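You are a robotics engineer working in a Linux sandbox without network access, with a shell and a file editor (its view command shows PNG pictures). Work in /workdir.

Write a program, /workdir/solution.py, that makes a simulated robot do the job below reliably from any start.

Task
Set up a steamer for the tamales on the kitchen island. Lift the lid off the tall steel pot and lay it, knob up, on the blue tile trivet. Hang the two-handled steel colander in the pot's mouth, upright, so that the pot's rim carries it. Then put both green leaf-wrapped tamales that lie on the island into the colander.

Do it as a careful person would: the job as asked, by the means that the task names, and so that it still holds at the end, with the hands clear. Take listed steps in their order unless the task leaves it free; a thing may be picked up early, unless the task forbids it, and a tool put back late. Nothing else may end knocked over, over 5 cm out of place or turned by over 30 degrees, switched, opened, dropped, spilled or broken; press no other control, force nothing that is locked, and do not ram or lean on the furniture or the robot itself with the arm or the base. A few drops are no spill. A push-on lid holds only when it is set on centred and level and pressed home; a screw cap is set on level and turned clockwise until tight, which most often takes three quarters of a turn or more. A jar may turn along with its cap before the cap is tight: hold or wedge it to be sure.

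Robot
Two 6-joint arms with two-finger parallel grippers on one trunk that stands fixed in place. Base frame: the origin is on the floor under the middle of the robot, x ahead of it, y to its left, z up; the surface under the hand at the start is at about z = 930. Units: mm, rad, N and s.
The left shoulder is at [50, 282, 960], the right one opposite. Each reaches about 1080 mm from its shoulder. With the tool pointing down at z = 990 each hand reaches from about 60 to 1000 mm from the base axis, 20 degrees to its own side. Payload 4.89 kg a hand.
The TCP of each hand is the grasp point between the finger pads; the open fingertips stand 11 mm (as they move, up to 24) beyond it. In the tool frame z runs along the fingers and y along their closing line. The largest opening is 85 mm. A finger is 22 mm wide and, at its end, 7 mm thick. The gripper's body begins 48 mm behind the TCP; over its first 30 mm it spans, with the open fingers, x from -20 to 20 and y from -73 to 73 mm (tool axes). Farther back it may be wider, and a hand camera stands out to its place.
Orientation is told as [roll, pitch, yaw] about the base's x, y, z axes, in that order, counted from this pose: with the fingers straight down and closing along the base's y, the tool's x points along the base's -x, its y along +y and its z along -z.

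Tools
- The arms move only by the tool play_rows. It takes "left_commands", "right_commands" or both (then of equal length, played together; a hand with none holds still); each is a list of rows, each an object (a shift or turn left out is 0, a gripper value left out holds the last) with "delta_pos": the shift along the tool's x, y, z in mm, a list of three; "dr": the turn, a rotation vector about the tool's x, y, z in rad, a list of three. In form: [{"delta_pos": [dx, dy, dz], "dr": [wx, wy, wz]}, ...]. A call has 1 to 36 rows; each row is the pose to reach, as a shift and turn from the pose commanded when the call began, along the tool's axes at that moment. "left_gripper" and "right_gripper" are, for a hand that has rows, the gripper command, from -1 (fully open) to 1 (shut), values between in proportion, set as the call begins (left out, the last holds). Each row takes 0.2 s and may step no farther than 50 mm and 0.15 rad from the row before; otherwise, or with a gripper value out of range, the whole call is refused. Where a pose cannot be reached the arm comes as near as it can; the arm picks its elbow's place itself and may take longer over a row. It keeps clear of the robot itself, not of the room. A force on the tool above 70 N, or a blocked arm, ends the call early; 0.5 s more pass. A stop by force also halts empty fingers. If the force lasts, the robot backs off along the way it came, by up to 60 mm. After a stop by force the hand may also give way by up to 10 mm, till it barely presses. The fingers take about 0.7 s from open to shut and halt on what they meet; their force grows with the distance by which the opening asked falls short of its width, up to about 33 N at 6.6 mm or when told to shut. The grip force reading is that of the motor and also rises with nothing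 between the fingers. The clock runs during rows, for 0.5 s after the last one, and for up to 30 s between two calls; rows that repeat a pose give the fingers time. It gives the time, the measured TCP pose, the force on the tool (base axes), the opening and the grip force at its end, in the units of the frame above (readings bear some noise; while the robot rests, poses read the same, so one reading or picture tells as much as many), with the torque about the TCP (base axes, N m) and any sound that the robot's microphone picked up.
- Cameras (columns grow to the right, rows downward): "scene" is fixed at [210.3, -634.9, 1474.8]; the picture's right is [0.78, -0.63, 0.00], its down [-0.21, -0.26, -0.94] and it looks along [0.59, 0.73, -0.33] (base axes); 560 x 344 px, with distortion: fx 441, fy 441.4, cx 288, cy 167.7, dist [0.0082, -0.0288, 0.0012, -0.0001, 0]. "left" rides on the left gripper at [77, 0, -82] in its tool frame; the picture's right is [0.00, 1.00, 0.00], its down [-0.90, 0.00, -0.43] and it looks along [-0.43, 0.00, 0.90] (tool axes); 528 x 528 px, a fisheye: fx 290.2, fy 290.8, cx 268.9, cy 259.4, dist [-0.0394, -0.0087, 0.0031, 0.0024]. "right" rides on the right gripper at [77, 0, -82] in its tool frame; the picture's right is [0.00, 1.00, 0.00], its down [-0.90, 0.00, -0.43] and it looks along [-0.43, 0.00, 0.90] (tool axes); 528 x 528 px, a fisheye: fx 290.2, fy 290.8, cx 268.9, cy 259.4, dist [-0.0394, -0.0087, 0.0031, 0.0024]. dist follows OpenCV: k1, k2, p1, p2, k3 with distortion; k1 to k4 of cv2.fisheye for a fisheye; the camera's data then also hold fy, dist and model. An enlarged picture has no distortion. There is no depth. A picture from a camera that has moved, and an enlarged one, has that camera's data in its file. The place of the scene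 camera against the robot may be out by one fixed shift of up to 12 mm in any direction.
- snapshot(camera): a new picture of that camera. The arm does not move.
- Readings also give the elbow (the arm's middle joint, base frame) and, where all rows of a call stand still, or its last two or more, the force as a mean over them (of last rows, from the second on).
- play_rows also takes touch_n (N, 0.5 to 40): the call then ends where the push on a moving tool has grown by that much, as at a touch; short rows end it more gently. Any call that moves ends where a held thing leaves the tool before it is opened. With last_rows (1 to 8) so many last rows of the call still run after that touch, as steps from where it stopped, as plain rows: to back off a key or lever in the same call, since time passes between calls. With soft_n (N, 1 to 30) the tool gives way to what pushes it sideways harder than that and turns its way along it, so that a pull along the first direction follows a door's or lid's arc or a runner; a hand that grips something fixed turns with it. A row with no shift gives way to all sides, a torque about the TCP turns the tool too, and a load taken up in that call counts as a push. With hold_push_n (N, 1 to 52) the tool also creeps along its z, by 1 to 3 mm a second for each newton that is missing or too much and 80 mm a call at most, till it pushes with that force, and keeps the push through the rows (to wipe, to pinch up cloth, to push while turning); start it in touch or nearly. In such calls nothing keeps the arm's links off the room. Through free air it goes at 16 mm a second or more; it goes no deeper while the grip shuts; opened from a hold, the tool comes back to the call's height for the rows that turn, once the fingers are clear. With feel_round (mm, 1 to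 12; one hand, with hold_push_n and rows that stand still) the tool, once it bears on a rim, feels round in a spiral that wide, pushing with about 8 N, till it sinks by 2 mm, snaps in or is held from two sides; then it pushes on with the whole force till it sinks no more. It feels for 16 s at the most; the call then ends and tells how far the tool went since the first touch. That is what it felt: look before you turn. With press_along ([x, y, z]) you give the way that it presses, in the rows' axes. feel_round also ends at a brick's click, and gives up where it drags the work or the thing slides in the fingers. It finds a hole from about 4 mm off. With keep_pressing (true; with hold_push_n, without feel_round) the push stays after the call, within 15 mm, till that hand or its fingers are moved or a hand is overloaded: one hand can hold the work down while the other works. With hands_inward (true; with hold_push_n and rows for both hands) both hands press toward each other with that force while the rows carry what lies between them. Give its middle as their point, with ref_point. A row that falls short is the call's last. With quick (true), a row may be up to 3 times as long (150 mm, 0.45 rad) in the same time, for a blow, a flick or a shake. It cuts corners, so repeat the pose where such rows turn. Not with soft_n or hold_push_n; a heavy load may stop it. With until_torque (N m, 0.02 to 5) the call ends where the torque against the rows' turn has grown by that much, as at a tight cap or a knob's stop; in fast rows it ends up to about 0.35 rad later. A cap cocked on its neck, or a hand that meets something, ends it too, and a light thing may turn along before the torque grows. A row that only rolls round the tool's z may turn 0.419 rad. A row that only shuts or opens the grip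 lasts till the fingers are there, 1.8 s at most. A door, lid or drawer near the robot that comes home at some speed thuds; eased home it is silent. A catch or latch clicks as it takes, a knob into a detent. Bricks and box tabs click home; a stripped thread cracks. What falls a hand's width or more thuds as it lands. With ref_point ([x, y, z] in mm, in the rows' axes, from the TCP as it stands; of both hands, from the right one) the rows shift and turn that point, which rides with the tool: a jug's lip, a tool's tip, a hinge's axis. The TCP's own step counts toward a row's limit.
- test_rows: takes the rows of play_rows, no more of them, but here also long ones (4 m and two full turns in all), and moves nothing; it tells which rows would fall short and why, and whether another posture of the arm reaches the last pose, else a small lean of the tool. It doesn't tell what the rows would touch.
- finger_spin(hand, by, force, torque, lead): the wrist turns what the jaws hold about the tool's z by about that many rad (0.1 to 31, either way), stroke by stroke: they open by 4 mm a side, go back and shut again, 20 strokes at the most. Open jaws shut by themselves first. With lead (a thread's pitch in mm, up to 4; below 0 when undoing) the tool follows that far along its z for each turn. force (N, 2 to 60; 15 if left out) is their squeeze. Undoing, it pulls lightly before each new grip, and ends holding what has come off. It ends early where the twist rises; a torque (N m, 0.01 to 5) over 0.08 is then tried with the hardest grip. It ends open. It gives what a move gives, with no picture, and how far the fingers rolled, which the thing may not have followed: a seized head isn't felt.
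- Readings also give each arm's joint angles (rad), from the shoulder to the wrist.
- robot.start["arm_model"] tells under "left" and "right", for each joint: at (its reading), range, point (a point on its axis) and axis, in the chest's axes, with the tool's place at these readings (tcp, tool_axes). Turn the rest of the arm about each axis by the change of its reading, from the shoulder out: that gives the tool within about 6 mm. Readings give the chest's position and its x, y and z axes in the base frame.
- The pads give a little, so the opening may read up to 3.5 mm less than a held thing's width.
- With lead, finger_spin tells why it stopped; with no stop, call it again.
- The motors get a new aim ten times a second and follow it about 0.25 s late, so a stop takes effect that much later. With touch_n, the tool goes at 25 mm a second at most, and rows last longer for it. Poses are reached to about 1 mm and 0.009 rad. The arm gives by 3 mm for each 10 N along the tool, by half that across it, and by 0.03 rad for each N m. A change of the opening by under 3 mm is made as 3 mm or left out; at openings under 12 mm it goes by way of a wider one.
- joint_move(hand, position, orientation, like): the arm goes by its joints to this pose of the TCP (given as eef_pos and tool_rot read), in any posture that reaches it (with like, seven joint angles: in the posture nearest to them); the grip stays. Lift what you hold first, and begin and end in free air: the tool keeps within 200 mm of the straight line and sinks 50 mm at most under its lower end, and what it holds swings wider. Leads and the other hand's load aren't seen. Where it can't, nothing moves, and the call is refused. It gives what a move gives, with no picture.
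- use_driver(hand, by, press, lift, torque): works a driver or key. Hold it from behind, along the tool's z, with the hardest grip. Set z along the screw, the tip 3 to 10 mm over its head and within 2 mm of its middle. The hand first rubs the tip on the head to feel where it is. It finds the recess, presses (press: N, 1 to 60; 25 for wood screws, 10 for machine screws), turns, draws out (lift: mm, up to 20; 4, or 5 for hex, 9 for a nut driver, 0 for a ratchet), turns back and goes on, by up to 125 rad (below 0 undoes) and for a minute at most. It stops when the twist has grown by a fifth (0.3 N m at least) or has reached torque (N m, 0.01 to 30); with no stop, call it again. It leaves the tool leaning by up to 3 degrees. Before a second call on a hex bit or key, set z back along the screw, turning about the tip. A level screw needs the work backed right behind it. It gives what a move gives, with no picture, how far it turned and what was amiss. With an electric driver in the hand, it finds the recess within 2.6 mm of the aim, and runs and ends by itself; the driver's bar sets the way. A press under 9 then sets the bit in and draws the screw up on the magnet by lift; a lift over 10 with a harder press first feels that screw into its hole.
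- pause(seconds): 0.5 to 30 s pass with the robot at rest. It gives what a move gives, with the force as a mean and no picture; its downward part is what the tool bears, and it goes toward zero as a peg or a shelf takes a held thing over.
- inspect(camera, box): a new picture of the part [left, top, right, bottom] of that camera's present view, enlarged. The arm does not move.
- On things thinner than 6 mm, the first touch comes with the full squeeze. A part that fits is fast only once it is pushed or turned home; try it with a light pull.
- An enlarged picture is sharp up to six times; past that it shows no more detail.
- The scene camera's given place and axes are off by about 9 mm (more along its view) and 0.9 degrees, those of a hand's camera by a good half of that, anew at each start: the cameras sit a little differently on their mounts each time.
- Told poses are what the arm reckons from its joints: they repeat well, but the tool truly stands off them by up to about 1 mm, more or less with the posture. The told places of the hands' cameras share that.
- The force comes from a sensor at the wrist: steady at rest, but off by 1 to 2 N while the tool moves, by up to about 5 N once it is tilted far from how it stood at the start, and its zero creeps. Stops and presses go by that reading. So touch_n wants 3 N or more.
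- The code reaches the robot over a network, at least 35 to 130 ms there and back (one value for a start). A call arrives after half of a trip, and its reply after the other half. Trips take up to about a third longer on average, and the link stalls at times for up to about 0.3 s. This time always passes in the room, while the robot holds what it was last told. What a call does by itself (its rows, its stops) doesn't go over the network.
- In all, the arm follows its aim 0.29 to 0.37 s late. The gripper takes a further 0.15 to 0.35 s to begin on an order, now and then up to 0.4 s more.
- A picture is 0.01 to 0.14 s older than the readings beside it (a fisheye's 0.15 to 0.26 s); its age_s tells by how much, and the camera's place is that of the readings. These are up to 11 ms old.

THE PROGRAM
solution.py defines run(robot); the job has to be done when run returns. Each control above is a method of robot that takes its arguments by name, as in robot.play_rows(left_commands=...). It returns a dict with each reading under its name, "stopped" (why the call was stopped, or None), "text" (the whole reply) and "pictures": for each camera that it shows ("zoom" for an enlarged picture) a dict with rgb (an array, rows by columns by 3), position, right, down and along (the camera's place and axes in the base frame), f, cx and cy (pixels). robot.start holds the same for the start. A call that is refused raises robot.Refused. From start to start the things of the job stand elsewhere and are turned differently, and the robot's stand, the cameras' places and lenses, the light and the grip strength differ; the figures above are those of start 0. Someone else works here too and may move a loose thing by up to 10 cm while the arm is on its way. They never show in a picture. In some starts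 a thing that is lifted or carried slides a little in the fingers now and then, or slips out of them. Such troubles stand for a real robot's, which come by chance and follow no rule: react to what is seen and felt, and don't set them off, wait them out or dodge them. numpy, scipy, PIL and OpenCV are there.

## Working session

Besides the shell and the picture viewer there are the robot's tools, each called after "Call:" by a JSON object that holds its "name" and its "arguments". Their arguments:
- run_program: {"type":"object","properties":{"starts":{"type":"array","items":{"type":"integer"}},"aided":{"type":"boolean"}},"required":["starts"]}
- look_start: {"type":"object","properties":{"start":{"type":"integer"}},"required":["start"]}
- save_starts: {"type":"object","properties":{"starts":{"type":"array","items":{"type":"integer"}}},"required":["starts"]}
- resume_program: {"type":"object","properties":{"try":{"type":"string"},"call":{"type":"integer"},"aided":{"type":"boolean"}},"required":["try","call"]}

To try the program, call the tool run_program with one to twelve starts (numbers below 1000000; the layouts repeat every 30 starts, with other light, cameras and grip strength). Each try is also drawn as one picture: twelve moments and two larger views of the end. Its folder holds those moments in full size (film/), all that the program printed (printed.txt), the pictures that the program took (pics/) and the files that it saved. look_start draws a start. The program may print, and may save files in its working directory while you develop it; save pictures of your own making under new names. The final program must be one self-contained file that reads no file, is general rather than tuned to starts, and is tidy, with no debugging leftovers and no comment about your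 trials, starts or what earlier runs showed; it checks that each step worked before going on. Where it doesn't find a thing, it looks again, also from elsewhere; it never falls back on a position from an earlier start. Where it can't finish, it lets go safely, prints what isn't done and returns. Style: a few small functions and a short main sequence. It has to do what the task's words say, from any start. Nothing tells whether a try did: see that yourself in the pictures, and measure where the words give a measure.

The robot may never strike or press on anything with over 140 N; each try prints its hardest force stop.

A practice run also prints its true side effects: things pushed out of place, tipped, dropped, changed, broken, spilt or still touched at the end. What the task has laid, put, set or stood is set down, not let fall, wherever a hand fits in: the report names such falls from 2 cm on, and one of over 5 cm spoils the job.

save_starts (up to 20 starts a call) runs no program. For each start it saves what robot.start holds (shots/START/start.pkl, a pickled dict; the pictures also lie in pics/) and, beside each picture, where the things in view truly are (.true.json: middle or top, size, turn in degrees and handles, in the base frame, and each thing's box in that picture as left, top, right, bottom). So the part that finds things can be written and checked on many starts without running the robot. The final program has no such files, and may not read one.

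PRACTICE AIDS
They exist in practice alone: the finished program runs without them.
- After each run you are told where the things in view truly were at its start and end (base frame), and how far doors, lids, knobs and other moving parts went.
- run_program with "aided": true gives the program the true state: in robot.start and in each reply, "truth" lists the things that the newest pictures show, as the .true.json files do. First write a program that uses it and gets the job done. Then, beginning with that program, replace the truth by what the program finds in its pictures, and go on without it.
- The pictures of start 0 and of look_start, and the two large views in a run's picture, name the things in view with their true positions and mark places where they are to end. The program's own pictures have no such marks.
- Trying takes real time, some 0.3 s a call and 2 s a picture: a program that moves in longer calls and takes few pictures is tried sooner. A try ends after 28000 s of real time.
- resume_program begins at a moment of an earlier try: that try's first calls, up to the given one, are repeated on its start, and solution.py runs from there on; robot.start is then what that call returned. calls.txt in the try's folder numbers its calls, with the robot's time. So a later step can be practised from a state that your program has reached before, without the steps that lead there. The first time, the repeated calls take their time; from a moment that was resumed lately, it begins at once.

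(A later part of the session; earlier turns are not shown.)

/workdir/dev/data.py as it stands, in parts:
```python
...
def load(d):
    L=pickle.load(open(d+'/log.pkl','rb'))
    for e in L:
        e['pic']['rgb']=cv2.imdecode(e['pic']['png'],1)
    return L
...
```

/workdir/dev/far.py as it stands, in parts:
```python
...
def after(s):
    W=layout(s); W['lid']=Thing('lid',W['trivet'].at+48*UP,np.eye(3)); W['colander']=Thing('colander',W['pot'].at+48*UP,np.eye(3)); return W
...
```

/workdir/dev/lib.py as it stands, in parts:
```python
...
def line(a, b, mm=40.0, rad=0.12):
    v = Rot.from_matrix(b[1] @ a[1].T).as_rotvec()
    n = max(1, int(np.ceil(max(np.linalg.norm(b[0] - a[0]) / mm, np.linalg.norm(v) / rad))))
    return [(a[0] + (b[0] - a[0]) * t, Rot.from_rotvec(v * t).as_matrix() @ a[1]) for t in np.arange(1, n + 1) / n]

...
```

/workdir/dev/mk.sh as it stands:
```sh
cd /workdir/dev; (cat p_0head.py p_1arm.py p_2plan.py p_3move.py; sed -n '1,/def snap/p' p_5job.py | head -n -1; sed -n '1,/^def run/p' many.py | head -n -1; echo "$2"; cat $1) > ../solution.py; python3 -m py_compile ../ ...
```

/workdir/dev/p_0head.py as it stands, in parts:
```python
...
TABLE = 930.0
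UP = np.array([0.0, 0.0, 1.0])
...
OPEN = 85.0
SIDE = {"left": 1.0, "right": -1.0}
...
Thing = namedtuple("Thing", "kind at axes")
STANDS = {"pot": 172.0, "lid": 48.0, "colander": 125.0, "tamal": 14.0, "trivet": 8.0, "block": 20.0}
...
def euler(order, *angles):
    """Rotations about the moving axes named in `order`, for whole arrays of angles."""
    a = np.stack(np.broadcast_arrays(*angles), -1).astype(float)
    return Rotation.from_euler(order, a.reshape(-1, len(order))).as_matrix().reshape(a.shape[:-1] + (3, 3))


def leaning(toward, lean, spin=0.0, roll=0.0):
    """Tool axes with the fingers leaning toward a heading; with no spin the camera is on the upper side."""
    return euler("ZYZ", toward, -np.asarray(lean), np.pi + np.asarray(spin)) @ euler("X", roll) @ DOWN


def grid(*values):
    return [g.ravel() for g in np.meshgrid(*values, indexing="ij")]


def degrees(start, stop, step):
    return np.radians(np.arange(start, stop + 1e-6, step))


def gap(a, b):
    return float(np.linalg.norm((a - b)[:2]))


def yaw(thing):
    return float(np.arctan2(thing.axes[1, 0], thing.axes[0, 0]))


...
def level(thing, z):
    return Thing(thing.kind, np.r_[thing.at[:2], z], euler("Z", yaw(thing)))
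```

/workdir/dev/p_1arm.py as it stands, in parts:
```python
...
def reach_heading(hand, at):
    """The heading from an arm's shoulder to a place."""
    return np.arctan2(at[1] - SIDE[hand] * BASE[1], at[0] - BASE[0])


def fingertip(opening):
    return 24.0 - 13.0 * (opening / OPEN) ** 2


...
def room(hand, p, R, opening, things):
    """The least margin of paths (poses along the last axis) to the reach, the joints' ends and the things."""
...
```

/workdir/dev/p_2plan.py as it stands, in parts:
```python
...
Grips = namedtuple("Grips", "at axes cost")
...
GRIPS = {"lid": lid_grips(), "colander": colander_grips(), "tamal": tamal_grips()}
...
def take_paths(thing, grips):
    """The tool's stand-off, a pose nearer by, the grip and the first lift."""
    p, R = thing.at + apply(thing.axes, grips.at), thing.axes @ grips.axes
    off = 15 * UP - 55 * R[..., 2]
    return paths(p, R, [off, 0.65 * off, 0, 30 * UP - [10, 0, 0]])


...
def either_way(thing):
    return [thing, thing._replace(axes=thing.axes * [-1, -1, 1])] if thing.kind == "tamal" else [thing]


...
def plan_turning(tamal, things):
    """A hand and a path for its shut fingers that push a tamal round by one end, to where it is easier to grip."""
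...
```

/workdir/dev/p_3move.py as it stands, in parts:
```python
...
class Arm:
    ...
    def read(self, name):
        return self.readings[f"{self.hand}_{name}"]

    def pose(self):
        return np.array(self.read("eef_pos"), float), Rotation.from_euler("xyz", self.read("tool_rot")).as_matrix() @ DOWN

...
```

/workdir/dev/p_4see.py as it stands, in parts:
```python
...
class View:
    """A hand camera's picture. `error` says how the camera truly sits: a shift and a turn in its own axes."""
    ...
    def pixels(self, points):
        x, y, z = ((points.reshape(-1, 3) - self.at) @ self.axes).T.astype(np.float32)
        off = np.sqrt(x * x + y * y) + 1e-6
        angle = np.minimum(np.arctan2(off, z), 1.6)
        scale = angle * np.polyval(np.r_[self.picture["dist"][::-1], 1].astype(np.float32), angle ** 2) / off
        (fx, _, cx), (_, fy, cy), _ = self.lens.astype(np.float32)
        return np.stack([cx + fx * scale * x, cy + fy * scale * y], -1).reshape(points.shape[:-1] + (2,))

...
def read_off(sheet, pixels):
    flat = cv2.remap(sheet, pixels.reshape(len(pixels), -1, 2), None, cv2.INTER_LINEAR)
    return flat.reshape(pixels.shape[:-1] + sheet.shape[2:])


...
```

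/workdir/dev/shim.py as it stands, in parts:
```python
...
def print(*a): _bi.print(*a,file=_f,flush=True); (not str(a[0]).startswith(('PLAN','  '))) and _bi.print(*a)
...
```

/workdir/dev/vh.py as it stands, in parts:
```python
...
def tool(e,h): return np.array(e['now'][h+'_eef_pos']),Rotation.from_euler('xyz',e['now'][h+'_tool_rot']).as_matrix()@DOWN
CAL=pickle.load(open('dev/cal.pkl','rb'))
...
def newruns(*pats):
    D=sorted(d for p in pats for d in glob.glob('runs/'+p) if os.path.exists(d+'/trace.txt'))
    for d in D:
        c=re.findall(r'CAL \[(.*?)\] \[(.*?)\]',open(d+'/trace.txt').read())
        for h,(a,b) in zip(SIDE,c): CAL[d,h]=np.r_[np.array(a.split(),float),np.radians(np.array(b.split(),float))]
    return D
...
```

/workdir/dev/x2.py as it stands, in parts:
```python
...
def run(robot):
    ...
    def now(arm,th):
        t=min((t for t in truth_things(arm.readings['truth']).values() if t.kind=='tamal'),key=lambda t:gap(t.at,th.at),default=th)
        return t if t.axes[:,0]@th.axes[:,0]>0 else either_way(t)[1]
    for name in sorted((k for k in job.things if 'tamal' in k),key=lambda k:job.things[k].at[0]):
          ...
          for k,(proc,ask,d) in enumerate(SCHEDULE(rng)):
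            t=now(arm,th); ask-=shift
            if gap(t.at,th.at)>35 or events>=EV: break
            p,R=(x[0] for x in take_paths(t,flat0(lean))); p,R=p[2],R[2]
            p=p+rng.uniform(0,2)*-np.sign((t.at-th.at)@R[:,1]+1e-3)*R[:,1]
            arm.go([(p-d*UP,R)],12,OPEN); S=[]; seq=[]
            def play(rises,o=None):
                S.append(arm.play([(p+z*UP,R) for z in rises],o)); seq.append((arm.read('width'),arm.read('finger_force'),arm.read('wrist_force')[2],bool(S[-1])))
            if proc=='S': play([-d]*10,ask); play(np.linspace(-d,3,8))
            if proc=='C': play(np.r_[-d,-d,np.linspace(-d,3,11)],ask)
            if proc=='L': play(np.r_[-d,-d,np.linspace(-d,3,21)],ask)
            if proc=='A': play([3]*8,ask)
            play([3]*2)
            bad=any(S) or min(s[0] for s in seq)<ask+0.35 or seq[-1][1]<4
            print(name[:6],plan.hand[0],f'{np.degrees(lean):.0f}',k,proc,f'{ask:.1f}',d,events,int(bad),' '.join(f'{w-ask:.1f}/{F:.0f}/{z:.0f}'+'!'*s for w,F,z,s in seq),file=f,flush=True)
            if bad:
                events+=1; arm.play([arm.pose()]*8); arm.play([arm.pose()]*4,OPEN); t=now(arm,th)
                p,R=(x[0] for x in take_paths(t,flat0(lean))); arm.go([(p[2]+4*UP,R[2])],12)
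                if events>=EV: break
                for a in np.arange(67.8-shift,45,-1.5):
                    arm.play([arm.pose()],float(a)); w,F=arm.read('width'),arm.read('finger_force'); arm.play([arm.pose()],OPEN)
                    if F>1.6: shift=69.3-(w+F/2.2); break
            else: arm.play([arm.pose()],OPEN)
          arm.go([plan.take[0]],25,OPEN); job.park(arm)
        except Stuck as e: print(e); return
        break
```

```bash
cd /workdir && python3 - <<'E'
s=open('dev/x2.py').read()
s=s.replace("        return t if t.axes[:,0]@th.axes[:,0]>0","        t=level(t,944.0)\n        return t if t.axes[:,0]@th.axes[:,0]>0")
s=s.replace("S.append(arm.play([(p+z*UP,R) for z in rises],o))","p0,R0=arm.pose(); S.append(arm.play([(p0+z*UP,R0) for z in rises],o))")
s=s.replace("if proc=='S': play([-d]*10,ask); play(np.linspace(-d,3,8))","if proc=='S': play([0]*9,ask); play(np.linspace(0,d+5,5)[1:])")
s=s.replace("            play([3]*2)\n","            play([0]*3)\n")
s=s.replace("else: arm.play([arm.pose()],OPEN)","else: arm.play([arm.pose()]*2,OPEN)")
open('dev/x3.py','w').write(s)
E
bash dev/mk.sh x3.py "EV=1
def SCHEDULE(rng): return [('S',62.3,float(rng.choice([4,5.5]))) for k in range(14)]"
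```

```text
(no output)
```

Call:
{"name": "run_program", "arguments": {"starts": [33,63,34,44], "aided": true}}

```text
start 33: the program ran to its end; ended at 169 s after 84 calls; force stops 0; side effects: tamal broken; tamal broken; picture: runs/057_start33/film.png
truly, at the start (base frame, mm): stock pot lid middle [889.0, 80.0, 1123.0], turned 86.0 degrees; tile trivet middle [889.0, 361.0, 934.0], turned -23.0 degrees; colander middle [487.0, 78.0, 992.0], turned -70.0 degrees; stock pot middle [889.0, 80.0, 1016.0], turned 86.0 degrees; leaf-wrapped tamal middle [473.0, -198.0, 944.0], turned -166.0 degrees; leaf-wrapped tamal middle [808.0, -157.0, 944.0], turned -87.0 degrees
truly, at the end (base frame, mm): stock pot lid middle [889.0, 80.0, 1123.0], turned 86.0 degrees; tile trivet middle [889.0, 361.0, 934.0], turned -23.0 degrees; colander middle [487.0, 78.0, 992.0], turned -70.0 degrees; stock pot middle [889.0, 80.0, 1016.0], turned 86.0 degrees; leaf-wrapped tamal middle [478.0, -196.0, 944.0], turned -166.0 degrees; leaf-wrapped tamal middle [808.0, -144.0, 944.0], turned -87.0 degrees

start 63: the program ran to its end; ended at 289 s after 160 calls; force stops 0; side effects: none; picture: runs/057_start63/film.png
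truly, at the start (base frame, mm): stock pot lid middle [889.0, 80.0, 1123.0], turned 86.0 degrees; tile trivet middle [889.0, 361.0, 934.0], turned -23.0 degrees; colander middle [487.0, 78.0, 992.0], turned -70.0 degrees; stock pot middle [889.0, 80.0, 1016.0], turned 86.0 degrees; leaf-wrapped tamal middle [473.0, -198.0, 944.0], turned -166.0 degrees; leaf-wrapped tamal middle [808.0, -157.0, 944.0], turned -87.0 degrees
truly, at the end (base frame, mm): stock pot lid middle [889.0, 80.0, 1123.0], turned 86.0 degrees; tile trivet middle [889.0, 361.0, 934.0], turned -23.0 degrees; colander middle [487.0, 78.0, 992.0], turned -70.0 degrees; stock pot middle [889.0, 80.0, 1016.0], turned 86.0 degrees; leaf-wrapped tamal middle [486.0, -195.0, 944.0], turned -166.0 degrees; leaf-wrapped tamal middle [809.0, -152.0, 944.0], turned -88.0 degrees

start 34: the program ran to its end; ended at 144 s after 82 calls; force stops 0; side effects: none; picture: runs/057_start34/film.png
truly, at the start (base frame, mm): stock pot lid middle [916.0, 86.0, 1123.0], turned 172.0 degrees; tile trivet middle [937.0, 350.0, 934.0], turned -111.0 degrees; colander middle [573.0, 45.0, 992.0], turned 176.0 degrees; stock pot middle [916.0, 86.0, 1016.0], turned 172.0 degrees; leaf-wrapped tamal middle [493.0, -282.0, 944.0], turned 56.0 degrees; leaf-wrapped tamal middle [936.0, -262.0, 944.0], turned 1.0 degrees
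truly, at the end (base frame, mm): stock pot lid middle [916.0, 86.0, 1123.0], turned 172.0 degrees; tile trivet middle [937.0, 350.0, 934.0], turned -111.0 degrees; colander middle [573.0, 45.0, 992.0], turned 176.0 degrees; stock pot middle [916.0, 86.0, 1016.0], turned 172.0 degrees; leaf-wrapped tamal middle [501.0, -269.0, 944.0], turned 57.0 degrees; leaf-wrapped tamal middle [936.0, -262.0, 944.0], turned 1.0 degrees

start 44: the program ran to its end; ended at 158 s after 84 calls; force stops 0; side effects: none; picture: runs/057_start44/film.png
truly, at the start (base frame, mm): stock pot lid middle [906.0, 41.0, 1123.0], turned 175.0 degrees; tile trivet middle [827.0, 385.0, 934.0], turned 51.0 degrees; colander middle [511.0, 20.0, 992.0], turned 90.0 degrees; stock pot middle [906.0, 41.0, 1016.0], turned 175.0 degrees; leaf-wrapped tamal middle [646.0, -232.0, 944.0], turned 139.0 degrees; leaf-wrapped tamal middle [1018.0, -167.0, 944.0], turned -57.0 degrees
truly, at the end (base frame, mm): stock pot lid middle [906.0, 41.0, 1123.0], turned 175.0 degrees; tile trivet middle [827.0, 385.0, 934.0], turned 51.0 degrees; colander middle [511.0, 20.0, 992.0], turned 90.0 degrees; stock pot middle [906.0, 41.0, 1016.0], turned 175.0 degrees; leaf-wrapped tamal middle [649.0, -233.0, 944.0], turned 139.0 degrees; leaf-wrapped tamal middle [1018.0, -167.0, 944.0], turned -57.0 degrees
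```

```bash
cd /workdir && for d in runs/057*; do echo $d; cat $d/x.txt | cut -c8-; done
```

```text
runs/057_start33
l 20 0 S 62.3 4.0 0 0 2.2/12/10 1.7/10/-2 1.7/12/-3
l 20 1 S 62.3 5.5 0 0 2.5/13/12 2.2/10/-3 2.2/10/-3
l 20 2 S 62.3 4.0 0 0 2.2/13/11 1.7/11/-3 1.7/11/-3
l 20 3 S 62.3 5.5 0 1 2.5/15/13 -0.2/0/-1! -0.2/0/-1
r 26 0 S 62.3 4.0 0 0 2.5/15/12 1.7/12/-2 1.7/12/-2
r 26 1 S 62.3 5.5 0 0 2.2/16/15 2.2/9/-2 2.2/10/-2
r 26 2 S 62.3 5.5 0 0 2.2/14/14 1.7/8/-2 1.7/8/-2
r 26 3 S 62.3 5.5 0 0 2.2/11/12 1.4/9/-2 1.4/9/-2
r 26 4 S 62.3 5.5 0 0 2.2/13/16 1.4/11/-2 1.4/9/-2
r 26 5 S 62.3 4.0 0 0 2.2/13/12 1.7/9/-2 1.7/9/-2
r 26 6 S 62.3 5.5 0 0 2.2/13/16 1.4/10/-2 1.4/10/-2
r 26 7 S 62.3 4.0 0 1 -1.8/5/0! 1.4/0/-1 1.4/0/-1
runs/057_start34
r 26 0 S 62.3 5.5 0 0 2.0/12/21 1.7/10/-2 1.7/10/-2
r 26 1 S 62.3 4.0 0 0 2.0/10/14 2.0/9/-1 2.0/9/-1
r 26 2 S 62.3 4.0 0 0 2.0/13/13 1.7/10/-1 1.7/10/-1
r 26 3 S 62.3 4.0 0 0 2.0/11/16 1.7/10/-1 1.7/10/-1
r 26 4 S 62.3 5.5 0 0 2.0/11/20 1.7/10/-1 1.7/9/-1
r 26 5 S 62.3 4.0 0 0 2.0/12/14 1.7/10/-2 1.7/10/-2
r 26 6 S 62.3 5.5 0 0 2.0/14/18 2.0/9/-1 2.0/9/-2
r 26 7 S 62.3 5.5 0 0 2.0/12/18 1.7/10/-1 1.7/10/-2
r 26 8 S 62.3 5.5 0 0 2.0/11/19 1.7/10/-2 1.7/9/-2
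r 26 9 S 62.3 5.5 0 0 2.0/11/16 1.7/9/-2 1.7/10/-2
r 26 10 S 62.3 5.5 0 0 1.7/12/18 1.7/10/-1 1.7/11/-2
r 26 11 S 62.3 4.0 0 0 2.0/11/14 1.7/10/-2 1.7/10/-2
r 26 12 S 62.3 4.0 0 0 2.0/12/12 1.7/10/-2 1.7/10/-1
r 26 13 S 62.3 5.5 0 0 2.0/12/17 1.7/10/-1 1.7/10/-1
runs/057_start44
r 8 0 S 62.3 5.5 0 0 2.9/17/15 2.1/12/-2 2.1/12/-2
r 8 1 S 62.3 5.5 0 0 2.5/13/13 2.1/12/-2 2.1/12/-2
r 8 2 S 62.3 5.5 0 0 2.5/16/16 2.1/12/-2 2.1/13/-2
r 8 3 S 62.3 4.0 0 0 2.5/12/10 2.1/11/-2 2.1/12/-2
r 8 4 S 62.3 4.0 0 0 2.5/14/10 2.1/12/-2 2.1/12/-2
r 8 5 S 62.3 5.5 0 0 2.5/13/14 2.1/12/-2 2.1/12/-2
r 8 6 S 62.3 5.5 0 0 2.5/16/17 1.7/12/-2 2.1/12/-2
r 8 7 S 62.3 4.0 0 0 2.1/13/10 2.1/12/-2 2.1/12/-2
r 8 8 S 62.3 4.0 0 0 2.1/12/10 2.1/12/-2 2.1/12/-2
r 8 9 S 62.3 5.5 0 0 2.1/13/14 2.1/12/-2 2.1/11/-2
r 8 10 S 62.3 4.0 0 0 2.1/12/10 2.1/12/-2 2.1/12/-2
r 8 11 S 62.3 4.0 0 0 2.5/15/10 2.1/11/-2 2.1/12/-2
r 8 12 S 62.3 4.0 0 0 2.1/12/13 2.1/12/-2 2.1/11/-2
r 8 13 S 62.3 4.0 0 0 2.5/14/10 1.7/12/-2 1.7/12/-2
runs/057_start63
l 32 0 S 62.3 4.0 0 0 2.8/15/10 2.6/14/-1 2.6/14/-1
l 32 1 S 62.3 4.0 0 0 2.8/18/9 2.6/13/-1 2.6/13/-1
l 32 2 S 62.3 4.0 0 0 2.6/14/7 2.6/13/-1 2.6/13/-1
l 32 3 S 62.3 5.5 0 0 2.8/15/10 2.6/13/-1 2.6/13/-1
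l 32 4 S 62.3 5.5 0 0 2.8/14/10 2.6/13/-1 2.6/12/-1
l 32 5 S 62.3 4.0 0 0 2.6/14/9 2.6/13/-1 2.6/13/-1
l 32 6 S 62.3 5.5 0 0 2.8/14/10 2.6/12/-1 2.6/12/-1
l 32 7 S 62.3 4.0 0 0 2.6/14/7 2.6/13/-1 2.6/13/-1
l 32 8 S 62.3 4.0 0 0 2.6/14/6 2.6/12/-1 2.6/13/-1
l 32 9 S 62.3 5.5 0 0 2.8/15/10 2.6/13/-1 2.6/13/-1
l 32 10 S 62.3 4.0 0 0 2.8/14/8 2.6/13/-1 2.6/13/-1
l 32 11 S 62.3 4.0 0 0 2.6/14/7 2.6/13/-1 2.6/14/-1
l 32 12 S 62.3 5.5 0 0 2.8/15/10 2.6/13/-1 2.6/13/-1
l 32 13 S 62.3 4.0 0 0 2.6/14/9 2.1/14/-1 2.1/13/-1
r 8 0 S 62.3 4.0 0 0 2.8/18/10 2.6/14/-2 2.6/14/-2
r 8 1 S 62.3 4.0 0 0 2.6/18/12 2.6/14/-2 2.6/13/-2
r 8 2 S 62.3 4.0 0 0 2.8/16/11 2.6/13/-2 2.6/13/-2
r 8 3 S 62.3 5.5 0 0 2.8/18/13 2.6/16/-2 2.6/15/-2
r 8 4 S 62.3 4.0 0 0 2.6/17/9 2.6/13/-2 2.6/13/-2
r 8 5 S 62.3 5.5 0 0 2.8/19/13 2.6/13/-2 2.6/14/-2
r 8 6 S 62.3 4.0 0 0 2.6/18/10 2.6/13/-2 2.6/13/-2
r 8 7 S 62.3 5.5 0 0 2.8/18/14 2.6/13/-2 2.6/13/-2
r 8 8 S 62.3 4.0 0 0 2.6/18/9 2.6/13/-2 2.6/12/-2
r 8 9 S 62.3 4.0 0 0 2.6/18/11 2.6/13/-2 2.6/13/-2
r 8 10 S 62.3 5.5 0 0 2.8/18/14 2.6/14/-3 2.6/13/-2
r 8 11 S 62.3 5.5 0 0 2.8/17/11 2.6/15/-2 2.6/15/-2
r 8 12 S 62.3 4.0 0 0 2.6/18/10 2.6/13/-2 2.6/13/-2
r 8 13 S 62.3 5.5 0 0 2.8/18/13 2.6/14/-2 2.6/14/-2
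```

```bash
cd /workdir; ls -d runs/*start38 runs/*start44 runs/*start8; cat dev/far.py; d=$(ls -d runs/*start38 | tail -1); cut -c1-260 $d/trace.txt | tail -30
```

```text
runs/005_start8
runs/008_start8
runs/012_start8
runs/019_start38
runs/019_start44
runs/043_start44
runs/044_start44
runs/045_start44
runs/050_start44
runs/056_start44
runs/057_start44
import sys,time
exec(''.join(open('dev/'+f).read() for f in ['p_0head.py','p_1arm.py','p_2plan.py','offline.py']))
def after(s):
    W=layout(s); W['lid']=Thing('lid',W['trivet'].at+48*UP,np.eye(3)); W['colander']=Thing('colander',W['pot'].at+48*UP,np.eye(3)); return W
def gripable(t,others):
    best=(-99,)
    for h in SIDE:
        for e in either_way(t):
            m=room(h,*take_paths(e,GRIPS['tamal']),OPEN,others); sc=np.where(m>0,np.minimum(m,12)-GRIPS['tamal'].cost,-50+m/100); k=sc.argmax()
            if sc[k]>best[0]:
                R=GRIPS['tamal'].axes[k]; best=(sc[k],h[0],m[k],np.degrees(np.arccos(-R[2,2])),np.degrees(np.arcsin(R[0,1])),np.degrees(np.arcsin(R[2,1])))
    return best
if __name__=='__main__':
  for s in range(20):
    W=after(s); out=f"{s} pot{W['pot'].at[:2].round().astype(int).tolist()}"
    for n in ('tamal0','tamal1'):
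        t=W[n]; b=gripable(t,[v for k,v in W.items() if k!=n and (v.kind!='tamal' or v.at[0]>t.at[0])])
        out+=f" | {t.at[:2].round().astype(int).tolist()} y{(np.degrees(yaw(t))+90)%180-90:.0f} {b[1]} m{b[2]:.0f} L{b[3]:.0f} s{b[4]:.0f} r{b[5]:.0f}"
    print(out)
  [112] PLAN tamal left -inf None
  [112] PLAN tamal left -inf None
no arm reaches the tamal.
  [116] SURVEY True in=1 colander[887, -6, 1150] t1 e[1, 0, 1] 0.52 | lid[697, 316, 990] t1 e[0, 0, 4] 0.66 | pot[886, -6, 1102] t0 e[1, 0, 0] 0.08 | trivet[697, 317, 938] t0 e[-2, -1, 0] 0.01 | block[532, 283, 950] t0  0.69 | tamal[1004, -99, 944] t0 e[-8, -5
  [116] PLAN tamal left -inf None
  [116] PLAN tamal left -inf None
no arm reaches the tamal.
  [120] SURVEY True in=1 colander[886, -7, 1151] t1 e[1, -1, 1] 0.53 | lid[696, 316, 991] t1 e[0, 0, 5] 0.67 | pot[886, -6, 1102] t0 e[1, 0, 0] 0.08 | trivet[697, 317, 938] t0 e[-2, -1, 0] 0.01 | block[532, 283, 950] t0  0.61 | tamal[1004, -99, 944] t0 e[-8, -
  [120] PLAN tamal left -inf None
  [120] PLAN tamal left -inf None
no arm reaches the tamal.
  [124] SURVEY True in=1 colander[887, -6, 1150] t1 e[1, -1, 1] 0.51 | lid[696, 316, 991] t1 e[0, 0, 5] 0.67 | pot[886, -6, 1102] t0 e[1, 0, 0] 0.08 | trivet[697, 317, 938] t0 e[-2, -1, 0] 0.01 | block[532, 283, 950] t0  0.66 | tamal[1004, -99, 944] t0 e[-8, -
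  [124] PLAN tamal left -inf None
  [124] PLAN tamal left -inf None
no arm reaches the tamal.
  [128] SURVEY True in=1 colander[887, -6, 1150] t1 e[1, 0, 1] 0.52 | lid[696, 316, 991] t1 e[0, 0, 5] 0.67 | pot[886, -6, 1102] t0 e[1, 0, 0] 0.08 | trivet[697, 317, 938] t0 e[-2, -1, 0] 0.01 | block[532, 283, 950] t0  0.64 | tamal[1004, -99, 944] t0 e[-8, -5
  [128] PLAN tamal left -inf None
  [128] PLAN tamal left -inf None
no arm reaches the tamal.
  [132] SURVEY True in=1 colander[886, -7, 1151] t1 e[1, -1, 1] 0.51 | lid[696, 316, 990] t1 e[0, 0, 4] 0.66 | pot[886, -6, 1102] t0 e[1, 0, 0] 0.10 | trivet[697, 317, 938] t0 e[-2, -1, 0] 0.01 | block[532, 283, 950] t0  0.68 | tamal[1004, -99, 944] t0 e[-8, -
  [132] PLAN tamal left -inf None
  [132] PLAN tamal left -inf None
no arm reaches the tamal.
  [136] SURVEY True in=1 colander[886, -7, 1151] t1 e[1, -1, 1] 0.51 | lid[696, 316, 991] t1 e[0, 0, 5] 0.67 | pot[886, -6, 1102] t0 e[1, 0, 0] 0.09 | trivet[697, 317, 938] t0 e[-2, -1, 0] 0.01 | block[532, 283, 950] t0  0.67 | tamal[1004, -99, 944] t0 e[-8, -
  [136] PLAN tamal left -inf None
  [136] PLAN tamal left -inf None
no arm reaches the tamal.
  [140] SURVEY True in=1 colander[886, -7, 1151] t1 e[1, -1, 1] 0.51 | lid[696, 316, 991] t1 e[0, 0, 5] 0.67 | pot[886, -6, 1102] t0 e[1, 0, 0] 0.09 | trivet[697, 317, 938] t0 e[-2, -1, 0] 0.01 | block[532, 283, 950] t0  0.66 | tamal[1004, -99, 944] t0 e[-8, -
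Not done: put a tamal into the colander
  cpu 33
```

```bash
cd /workdir && cat dev/vh.py | head -40; ls shots | head -50; cat dev/offline.py
```

```text
import sys,time,os; sys.path.insert(0,'dev')
from data import *
DEBUG={}
exec(''.join(open('dev/'+f).read() for f in ['p_0head.py','p_1arm.py','p_2plan.py','p_4see.py']))
np.set_printoptions(precision=2,suppress=True,linewidth=200)
RUNS=sorted(glob.glob('runs/008_start*')+glob.glob('runs/009_start1?')+glob.glob('runs/011_start4?'))
def truth(e):
    W={};n=0
    for t in e['truth']:
        k={'stock pot':('pot',86),'stock pot lid':('lid',21),'colander':('colander',62.5),'tile trivet':('trivet',4),'leaf-wrapped tamal':('tamal',0),'block of cheese':('block',0)}.get(t['name'])
        if not k: continue
        name=k[0]
        if name=='tamal': name+=str(n); n+=1
        W[name]=Thing(k[0],np.array(t['centre'],float)+k[1]*UP,euler('Z',np.radians(t.get('yaw',0))))
    return W
def tool(e,h): return np.array(e['now'][h+'_eef_pos']),Rotation.from_euler('xyz',e['now'][h+'_tool_rot']).as_matrix()@DOWN
CAL=pickle.load(open('dev/cal.pkl','rb'))
def sight(d,e):
    B=[]
    for h in SIDE:
        p,R=tool(e,h); B.append(placed(finger_balls(e['now'][h+'_width']),p,R))
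        B.append(placed(BODY_BALLS[:3],p,R) if h==e['cam'] else arm_balls(h,joints_for(h,p,R)[0]))
    return Sight(e['pic'],CAL[d,e['cam']],np.vstack(B))
import re
def newruns(*pats):
    D=sorted(d for p in pats for d in glob.glob('runs/'+p) if os.path.exists(d+'/trace.txt'))
    for d in D:
        c=re.findall(r'CAL \[(.*?)\] \[(.*?)\]',open(d+'/trace.txt').read())
        for h,(a,b) in zip(SIDE,c): CAL[d,h]=np.r_[np.array(a.split(),float),np.radians(np.array(b.split(),float))]
    return D
def draw(s,things,im=None):
    im=s.picture['rgb'].copy() if im is None else im
    for t,c in things:
        for u,v in s.pixels(t.at+LOOKS[t.kind][1].mean(1)@t.axes.T): cv2.circle(im,(round(u),round(v)),1,c,-1)
    return im
0
1
10
11
12
13
14
15
16
17
18
19
2
3
4
5
6
7
8
9
import json,os,pickle,time
def layout(s):
    th={}
    for c in ['scene','left','right']:
        for t in json.load(open(f'shots/{s}/pics/000_{c}.true.json'))['things']: th[(t['name'],tuple(t['centre']))]=t
    return from_truth(list(th.values()))
def from_truth(L):
    W={};n=0
    for t in L:
        c=np.array(t['centre'],float); ax=euler('Z',np.radians(t.get('yaw',0)))
        k={'stock pot':('pot',86),'stock pot lid':('lid',21),'colander':('colander',62.5),'tile trivet':('trivet',4),'leaf-wrapped tamal':('tamal',0),'block of cheese':('block',0)}[t['name']]
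        name=k[0]
        if name=='tamal': name+=str(n); n+=1
        W[name]=Thing(k[0],c+k[1]*UP,ax)
    return W
```

```bash
cd /workdir && python3 dev/far.py; grep -n "PLAN tamal\|CLOSE tamal\|^[A-Za-z]" runs/019_start38/trace.txt | head -20 | cut -c1-200
```

```text
0 pot[935, 117] | [688, -66] y78 l m56 L20 s-0 r-0 | [963, -205] y55 r m24 L20 s-0 r-0
1 pot[909, 67] | [768, -266] y-78 r m56 L20 s-0 r-0 | [1014, -179] y6 r m9 L26 s-8 r-0
2 pot[878, -12] | [546, -298] y-80 l m56 L20 s-0 r-0 | [788, -363] y-5 r m20 L20 s-0 r-0
3 pot[889, 80] | [473, -198] y14 l m56 L20 s-0 r-0 | [808, -157] y-87 r m47 L20 s-0 r-0
4 pot[916, 86] | [493, -282] y56 l m56 L20 s-0 r-0 | [936, -262] y1 r m33 L10 s-0 r0
5 pot[778, 0] | [485, -302] y-72 l m56 L20 s-0 r-0 | [710, -251] y-17 r m45 L20 s-0 r-0
6 pot[963, -39] | [786, -207] y-89 r m53 L20 s-0 r-0 | [1006, -262] y45 r m27 L26 s-0 r-0
7 pot[799, 100] | [437, -180] y68 l m56 L20 s-0 r-0 | [995, 18] y45 r m5 L56 s-0 r-0
8 pot[885, -6] | [748, -312] y84 r m56 L20 s-0 r-0 | [1038, -225] y-26 r m3 L26 s8 r-4
9 pot[940, 73] | [692, -199] y-27 l m12 L20 s-0 r-0 | [870, -197] y-57 r m37 L20 s-0 r-0
10 pot[921, 72] | [525, -313] y-19 l m56 L20 s-0 r-0 | [1022, -283] y0 r m8 L26 s-8 r-0
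11 pot[824, -79] | [431, -336] y9 l m56 L20 s-0 r-0 | [828, -355] y54 r m20 L20 s-0 r-0
12 pot[1005, 82] | [619, -166] y-12 l m56 L20 s-0 r-0 | [856, -204] y-35 r m56 L20 s-0 r-0
13 pot[850, 158] | [552, -155] y2 l m56 L20 s-0 r-0 | [740, -188] y12 l m23 L20 s-0 r-0
14 pot[906, 41] | [646, -232] y-41 r m56 L20 s-0 r-0 | [1018, -167] y-57 r m-18 L38 s8 r-4
15 pot[965, 15] | [430, -347] y3 l m56 L20 s-0 r-0 | [992, -348] y55 r m25 L26 s-0 r-0
16 pot[871, 66] | [504, -175] y-82 l m56 L20 s-0 r-0 | [942, -223] y25 r m56 L20 s-0 r-0
17 pot[957, 163] | [553, -169] y-8 l m56 L20 s-0 r-0 | [682, -273] y-81 l m31 L20 s-0 r-0
18 pot[934, 32] | [706, -235] y-7 l m36 L20 s-0 r-0 | [913, -312] y-85 r m15 L20 s-4 r-0
19 pot[958, 82] | [777, -178] y-4 l m26 L20 s-0 r-0 | [960, -362] y37 r m56 L20 s-0 r-0
16:  [66] PLAN tamal right 5.8 [ 882.   -8. 1085.]
17:  [69] CLOSE tamal[749, -313, 944] t0 e[1, -1, 0]
18:  [73] CLOSE tamal[748, -312, 944] t0 e[0, 0, 0]
23:  [93] PLAN tamal left -inf None
24:  [93] PLAN tamal left -inf None
26:  [103] PLAN tamal left -inf None
27:  [103] PLAN tamal left -inf None
29:  [112] PLAN tamal left -inf None
30:  [112] PLAN tamal left -inf None
31:no arm reaches the tamal.
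33:  [116] PLAN tamal left -inf None
34:  [116] PLAN tamal left -inf None
35:no arm reaches the tamal.
37:  [120] PLAN tamal left -inf None
38:  [120] PLAN tamal left -inf None
39:no arm reaches the tamal.
41:  [124] PLAN tamal left -inf None
42:  [124] PLAN tamal left -inf None
43:no arm reaches the tamal.
45:  [128] PLAN tamal left -inf None
```

View /workdir/shots/8/pics/000_scene.png

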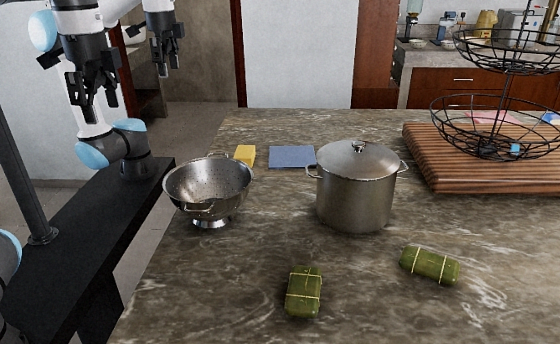

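```bash
cd /workdir && cat > dev/far2.py <<'E'
exec(open('dev/far.py').read().split("if __name__")[0])
def gset(S,Ro,off=(0,)):
    lean, skew, roll, o = grid(degrees(-10, 62, 6), np.radians(S), np.radians(Ro), off)
    axes = euler("ZX", skew, roll) @ leaning(0, lean)
    high = fingertip(66) * np.cos(lean) + 11 * np.abs(np.sin(lean)) + 42 * np.abs(np.sin(roll)) - STANDS["tamal"]
    back = np.minimum(high / np.cos(lean), 10)[:, None] * axes[..., 2] * [1, 1, 0]
    return Grips(high[:, None] * UP - back - o[:,None]*[1,0,0], axes, 70 * np.abs(roll) + 50 * np.abs(skew) + 3 * np.abs(lean - 0.3))
def cases(n,seed=0,R=995,x0=850):
    rng=np.random.default_rng(seed); out=[]
    while len(out)<n:
        W=after(int(rng.integers(20))); p=np.r_[rng.uniform(x0,1150),rng.uniform(-380,40),944]
        if np.hypot(p[0]-50,p[1]+282)>R or gap(p,W['pot'].at)<210: continue
        out.append((Thing('tamal',p,euler('Z',rng.uniform(0,np.pi))),[v for v in W.values() if v.kind!='tamal']))
    return out
def margin(t,O,G): return max(room(h,*take_paths(e,G),OPEN,O).max() for h in SIDE for e in either_way(t))
if __name__=='__main__':
    C=cases(200)
    for name,G in dict(flat=gset([0],[0]),now=gset([-8,0,8],[-4,0,4]),s14=gset([-14,-7,0,7,14],[-4,0,4]),r8=gset([-8,0,8],[-8,-4,0,4,8]),r12=gset([-8,0,8],[-12,-6,0,6,12]),r12s0=gset([0],[-12,-6,0,6,12]),r16=gset([-8,0,8],[-16,-8,0,8,16]),off=gset([-8,0,8],[-4,0,4],[0,20]),offr8=gset([-8,0,8],[-8,0,8],[0,20])).items():
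        m=np.array([margin(t,O,G) for t,O in C]); print(name,[(m>k).mean().round(2) for k in (0,5,10)])
E
time python3 dev/far2.py
```

```text
flat [np.float64(0.79), np.float64(0.78), np.float64(0.77)]
now [np.float64(0.91), np.float64(0.9), np.float64(0.89)]
s14 [np.float64(0.93), np.float64(0.92), np.float64(0.92)]
r8 [np.float64(0.92), np.float64(0.92), np.float64(0.92)]
r12 [np.float64(0.96), np.float64(0.94), np.float64(0.92)]
r12s0 [np.float64(0.92), np.float64(0.92), np.float64(0.89)]
r16 [np.float64(0.98), np.float64(0.96), np.float64(0.96)]
off [np.float64(0.91), np.float64(0.9), np.float64(0.89)]
offr8 [np.float64(0.92), np.float64(0.92), np.float64(0.92)]
real	0m16.595s
user	0m15.208s
sys	0m1.560s
```

```bash
cd /workdir && cat > dev/far3.py <<'E'
exec(open('dev/far2.py').read().split("if __name__")[0])
import pickle
C=cases(600,1); H=[]
for t,O in C:
    m=margin(t,O,GRIPS['tamal'])
    if m<3: H.append((t,O,m))
pickle.dump([((t.kind,t.at,t.axes),[tuple(o) for o in O]) for t,O,m in H],open('dev/hard.pkl','wb'))
G8=gset([-8,0,8],[-8,0,8]); G12=gset([-8,0,8],[-12,0,12]); G16=gset([-8,0,8],[-16,0,16])
for t,O,m in sorted(H,key=lambda h:h[0].at[1]):
    rel=(np.degrees(yaw(t)-reach_heading('right',t.at))+90)%180-90
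    pot=[o for o in O if o.kind=='pot'][0]
    try: h,P=plan_turning(t,O); s=h[0]
    except Stuck: s='-'
    print(t.at[:2].round().astype(int),f"d{np.hypot(t.at[0]-60,t.at[1]+420):.0f} rel{rel:.0f} pot{(pot.at-t.at)[:2].round().astype(int)} m{m:.0f} r8 {margin(t,O,G8):.0f} r12 {margin(t,O,G12):.0f} r16 {margin(t,O,G16):.0f} push {s}")
E
time python3 dev/far3.py
```

```text
Traceback (most recent call last):
  File "/workdir/dev/far3.py", line 1, in <module>
    exec(open('dev/far2.py').read().split("if __name__")[0])
    ~~~~^^^^^^^^^^^^^^^^^^^^^^^^^^^^^^^^^^^^^^^^^^^^^^^^^^^^
  File "<string>", line 1
    exec(open('dev/far.py').read().split("
                                         ^
SyntaxError: unterminated string literal (detected at line 1)

real	0m0.041s
user	0m0.036s
sys	0m0.004s
```

```bash
cd /workdir && sed -i '1s/.*/exec(open("dev\/far2.py").read().rsplit("if __name__",1)[0])/' dev/far3.py && time python3 dev/far3.py
```

```text
[ 987 -376] d928 rel-89 pot[-188  476] m-18 r8 8 r12 23 r16 40 push r
[1014 -368] d956 rel83 pot[-79 485] m-18 r8 5 r12 19 r16 33 push r
[1026 -360] d968 rel84 pot[-68 442] m-26 r8 -18 r12 3 r16 18 push r
[1025 -350] d967 rel-72 pot[-147  338] m1 r8 11 r12 24 r16 36 push r
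[ 999 -339] d943 rel87 pot[-175  260] m-21 r8 -18 r12 12 r16 30 push r
[1012 -334] d955 rel89 pot[-54 416] m-40 r8 -22 r12 -18 r16 14 push r
[1005 -331] d949 rel-73 pot[-42 292] m-0 r8 17 r12 32 r16 42 push r
[1041 -312] d987 rel75 pot[-263  312] m3 r8 8 r12 17 r16 24 push r
[1023 -294] d971 rel81 pot[-134  374] m-18 r8 -1 r12 12 r16 22 push r
[1032 -274] d983 rel-88 pot[-143  354] m-52 r8 -41 r12 -27 r16 -18 push r
[1019 -270] d971 rel81 pot[-195  191] m-18 r8 -1 r12 12 r16 23 push r
[1045 -269] d996 rel-67 pot[-139  310] m-18 r8 -0 r12 10 r16 21 push r
[1043 -264] d995 rel-72 pot[-127  350] m-18 r8 -0 r12 6 r16 15 push r
[ 954 -264] d907 rel-68 pot[-130  185] m-0 r8 7 r12 19 r16 30 push r
[ 987 -255] d941 rel-90 pot[-52 372] m-19 r8 -18 r12 9 r16 26 push r
[ 999 -252] d954 rel-45 pot[-36 213] m-5 r8 5 r12 12 r16 17 push r
[1003 -246] d959 rel-78 pot[-68 363] m3 r8 16 r12 26 r16 36 push r
[1044 -241] d1000 rel-83 pot[-159  235] m-45 r8 -37 r12 -26 r16 -18 push r
[ 989 -232] d947 rel-56 pot[-111  220] m-3 r8 7 r12 23 r16 38 push r
[ 975 -232] d934 rel-86 pot[-197  232] m-1 r8 -0 r12 11 r16 29 push r
[ 995 -230] d954 rel86 pot[-196  330] m-27 r8 -18 r12 5 r16 22 push r
[1016 -227] d976 rel84 pot[-100  313] m-34 r8 -20 r12 -18 r16 10 push r
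[1016 -216] d977 rel-74 pot[-131  210] m-1 r8 -1 r12 -1 r16 4 push r
[1008 -214] d970 rel-69 pot[-68 287] m2 r8 13 r12 25 r16 36 push r
[ 978 -214] d941 rel-90 pot[-100  202] m-18 r8 -18 r12 5 r16 24 push r
[1027 -202] d991 rel80 pot[-22 284] m-25 r8 -18 r12 -18 r16 6 push r
[1000 -202] d965 rel-89 pot[-60 275] m-40 r8 -29 r12 -18 r16 4 push r
[1007 -179] d977 rel83 pot[-118  259] m-30 r8 -18 r12 -4 r16 11 push r
[ 963 -177] d935 rel-74 pot[-54 244] m-0 r8 12 r12 25 r16 43 push r
[1021 -170] d993 rel-81 pot[-222  270] m-33 r8 -24 r12 -18 r16 -18 push r
[ 990 -159] d966 rel-90 pot[-69 231] m-29 r8 -26 r12 -18 r16 1 push r
[1005 -151] d983 rel-79 pot[-96 218] m-18 r8 -18 r12 -1 r16 0 push r
[1013 -150] d990 rel-86 pot[-107  191] m-40 r8 -36 r12 -27 r16 -18 push r
[ 961 -148] d941 rel-87 pot[-45 234] m-0 r8 -0 r12 7 r16 22 push r
[ 949 -129] d936 rel-33 pot[-171  129] m-0 r8 -0 r12 -0 r16 10 push r
[1019 -125] d1003 rel81 pot[-220  225] m-42 r8 -31 r12 -19 r16 -18 push r
[1023 -119] d1009 rel73 pot[-245  119] m-18 r8 -18 r12 -1 r16 7 push r
[ 977 -116] d967 rel-26 pot[-199  116] m-0 r8 -1 r12 -1 r16 -1 push r
[997 -97] d992 rel-30 pot[-219   97] m-0 r8 -0 r12 -0 r16 -0 push r
[972 -94] d969 rel-49 pot[-194   94] m-0 r8 -0 r12 -0 r16 -0 push r
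[1023  -84] d1020 rel-56 pot[-173  242] m-0 r8 -1 r12 4 r16 15 push r
[977 -84] d977 rel-62 pot[-199   84] m-0 r8 -1 r12 -1 r16 -1 push r
[957 -62] d966 rel-13 pot[-158  162] m1 r8 5 r12 11 r16 17 push r
[918 -56] d932 rel-76 pot[-68 214] m-0 r8 7 r12 15 r16 32 push r
[965 -33] d984 rel-83 pot[-166  133] m-0 r8 -1 r12 -2 r16 -0 push r
[979 -16] d1004 rel-90 pot[-180  116] m-0 r8 -0 r12 -18 r16 -2 push r
real	0m14.419s
user	0m13.142s
sys	0m1.419s
```

```bash
cd /workdir && cat > dev/far4.py <<'E'
exec(open('dev/vh.py').read())
for d in sys.argv[1:]:
    C=pickle.load(open(d+'/calls.pkl','rb')); print(d); last=None
    for i,c in enumerate(C):
        h=c['hand']
        if h and c['now'][h+'_width']<1 and c['now'][h+'_eef_pos'][0]>850:
            p,R=tool(c,h); T=[(np.round(t['centre'][:2]).tolist(),t.get('yaw')) for t in c['truth'] or [] if 'tamal' in t['name'] and t['centre'][2]<960]
            print(c['n'],h,(p+24*R[:,2]).round(),R[:,2].round(2),c['now'][h+'_wrist_force'],T,(c['stopped'] or '')[:30])
E
ls runs/019_start38; python3 dev/far4.py runs/019_start38 runs/019_start44; grep -o "tamal\[[^|]*" runs/019_start38/trace.txt | uniq | head -20
```

```text
calls.pkl
calls.txt
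film
film.png
log.pkl
pics
printed.txt
solution.py
trace.txt
runs/019_start38
94 right [1029. -305.  989.] [ 0.75  0.3  -0.59] [-1.1, -0.4, -0.3] [([1038.0, -225.0], 154.0)] 
95 right [1030. -306.  944.] [ 0.75  0.3  -0.59] [-1.2, -0.5, -0.3] [([1038.0, -225.0], 154.0)] 
96 right [1101. -159.  942.] [ 0.75  0.29 -0.59] [-0.7, -1.1, -0.8] [([1034.0, -132.0], -159.0)] 
97 right [1098. -148.  944.] [ 0.75  0.3  -0.59] [-1.0, -0.6, -0.8] [([1030.0, -124.0], -157.0)] 
98 right [1103. -174.  988.] [ 0.75  0.3  -0.59] [-0.5, -0.5, -0.9] [([1030.0, -124.0], -157.0)] 
104 right [1082. -185.  990.] [ 0.65  0.49 -0.58] [-0.5, -0.9, -1.2] [([1030.0, -124.0], -157.0)] 
105 right [1081. -185.  943.] [ 0.64  0.49 -0.59] [-0.5, -0.3, -0.5] [([1030.0, -124.0], -157.0)] 
106 right [1076. -107.  943.] [ 0.65  0.49 -0.58] [-0.9, -0.6, -0.8] [([1012.0, -94.0], -144.0)] 
107 right [1079. -117.  987.] [ 0.64  0.49 -0.59] [-0.8, -0.2, -1.3] [([1012.0, -94.0], -144.0)] 
runs/019_start44
96 right [1053. -100.  988.] [ 0.53  0.52 -0.67] [0.3, -1.0, 1.1] [([1018.0, -167.0], -57.0)] 
97 right [1053.  -99.  944.] [ 0.53  0.52 -0.67] [1.0, 0.0, 4.3] [([1018.0, -167.0], -57.0)] 
98 right [ 950. -144.  940.] [ 0.53  0.52 -0.67] [0.3, 0.2, 1.0] [([961.0, -216.0], -13.0)] 
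99 right [ 963. -134.  987.] [ 0.53  0.52 -0.67] [0.5, -0.7, 0.4] [([961.0, -216.0], -13.0)] 
tamal[744, -309, 944] t0 e[-4, 3, 0] 0.50 
tamal[1035, -225, 944] t0 e[-3, 0, 0] 0.28
tamal[744, -309, 944] t0 e[-4, 3, 0] 0.51 
tamal[1035, -225, 944] t0 e[-3, 0, 0] 0.28
tamal[744, -309, 944] t0 e[-4, 3, 0] 0.50 
tamal[1035, -225, 944] t0 e[-3, 0, 0] 0.28
tamal[749, -313, 944] t0 e[1, -1, 0]
tamal[748, -312, 944] t0 e[0, 0, 0]
tamal[849, -28, 1189] t10 e[-1, -1, -1] -> colander[886, -6, 1150] t2 e[1, 1, 0]
tamal[1035, -225, 944] t0 e[-3, 0, 0] 0.27
tamal[1022, -128, 944] t0 e[-8, -4, 0] 0.39
tamal[1004, -99, 944] t0 e[-8, -5, 0] 0.30
tamal[1004, -99, 944] t0 e[-8, -5, 0] 0.29
tamal[1004, -99, 944] t0 e[-8, -5, 0] 0.31
tamal[1004, -99, 944] t0 e[-8, -5, 0] 0.30
tamal[1004, -99, 944] t0 e[-8, -5, 0] 0.29
tamal[1004, -99, 944] t0 e[-8, -5, 0] 0.28
tamal[1004, -99, 944] t0 e[-8, -5, 0] 0.30
```

```bash
cd /workdir && cat > dev/w9.py <<'E'
exec(open('dev/vh.py').read())
T=[]
for d in newruns('052_start33','052_start7','052_start19','052_start34','019_start38','019_start44'):
    E=load(d); 
    x,y=np.meshgrid(np.arange(1400,250,-4.0),np.arange(800,-900,-4.0),indexing='ij'); top=np.dstack([x,y,np.full(x.shape,TABLE)])
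    e=[e for e in E if e['cam']=='right' and e['tag']=='cal'][0]; e2=[e for e in E if e['cam']=='right' and e['tag']=='survey'][0]
    im=read_off(e['pic']['rgb'],View(e['pic'],CAL[d,'right']).pixels(top)).copy()
    for yy in (-400,-600): cv2.line(im,(0+(800-yy)//4,0),((800-yy)//4,300),(255,0,0),1)
    cv2.line(im,(0,(1400-1100)//4),(425,(1400-1100)//4),(255,0,0),1)
    T.append(im)
cv2.imwrite('pics/w9.png',np.vstack([np.hstack(T[:3]),np.hstack(T[3:])])[...,::-1])
E
python3 dev/w9.py
```

```text
(no output)
```

View /workdir/pics/w9.png

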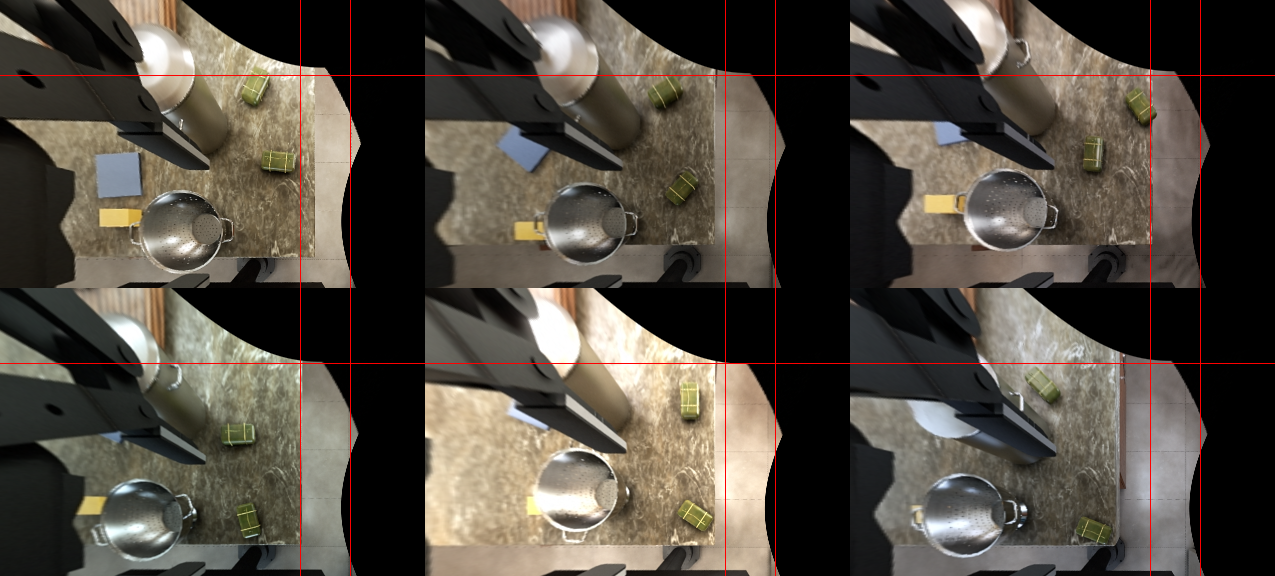

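```bash
cd /workdir && cat > dev/far5.py <<'E'
exec(open("dev/far2.py").read().rsplit("if __name__",1)[0])
import pickle
H=[(Thing(*t),[Thing(*o) for o in O]) for t,O in pickle.load(open('dev/hard.pkl','rb'))]
H.sort(key=lambda h:h[0].at[1])
def simulate(t,tips,c=63.0):
    """quasi-static point pusher with friction, ellipsoidal limit surface"""
    x=t.at[:2].copy(); a=yaw(t); P=np.concatenate([np.linspace(u,v,40) for u,v in zip(tips,tips[1:])])[:,:2]; half=np.array([65+9,35+9.]); mu=0.6
    for p in P:
        for it in range(3):
            R=np.array([[np.cos(a),-np.sin(a)],[np.sin(a),np.cos(a)]]); v=(p-x)@R; pen=half-np.abs(v)
            if pen.min()<=0: break
            k=pen.argmin(); n=np.zeros(2); n[k]=-np.sign(v[k]); r=v+n*9
            w=(r[0]*n[1]-r[1]*n[0])/c**2; g=1+w*w*c*c
            x+=R@n*pen[k]/g; a+=w*pen[k]/g
    return Thing('tamal',np.r_[x,944],euler('Z',a))
if __name__=='__main__':
  rng=np.random.default_rng(0); N=[]
  for t,O in H:
    out=f"{t.at[:2].round().astype(int)} y{np.degrees(yaw(t)):.0f}"
    for n in range(4):
        m=margin(t,O,GRIPS['tamal'])
        if m>3: break
        try: h,P=plan_turning(t,O)
        except Stuck: out+=' none'; n=9; break
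        t=simulate(t,[p+24*R[:,2] for p,R in P[1:-1]],rng.uniform(50,75)); out+=f" -> {t.at[:2].round().astype(int)} y{np.degrees(yaw(t)):.0f}"
    N.append(n)
    if n!=1: print(out,f'm{m:.0f}')
  print(Counter(N))
E
time python3 dev/far5.py
```

```text
[ 999 -252] y145 -> [1008 -230] y167 -> [1010 -201] y-176 none m-1
Counter({1: 45, 9: 1})
real	0m7.185s
user	0m6.806s
sys	0m0.572s
```

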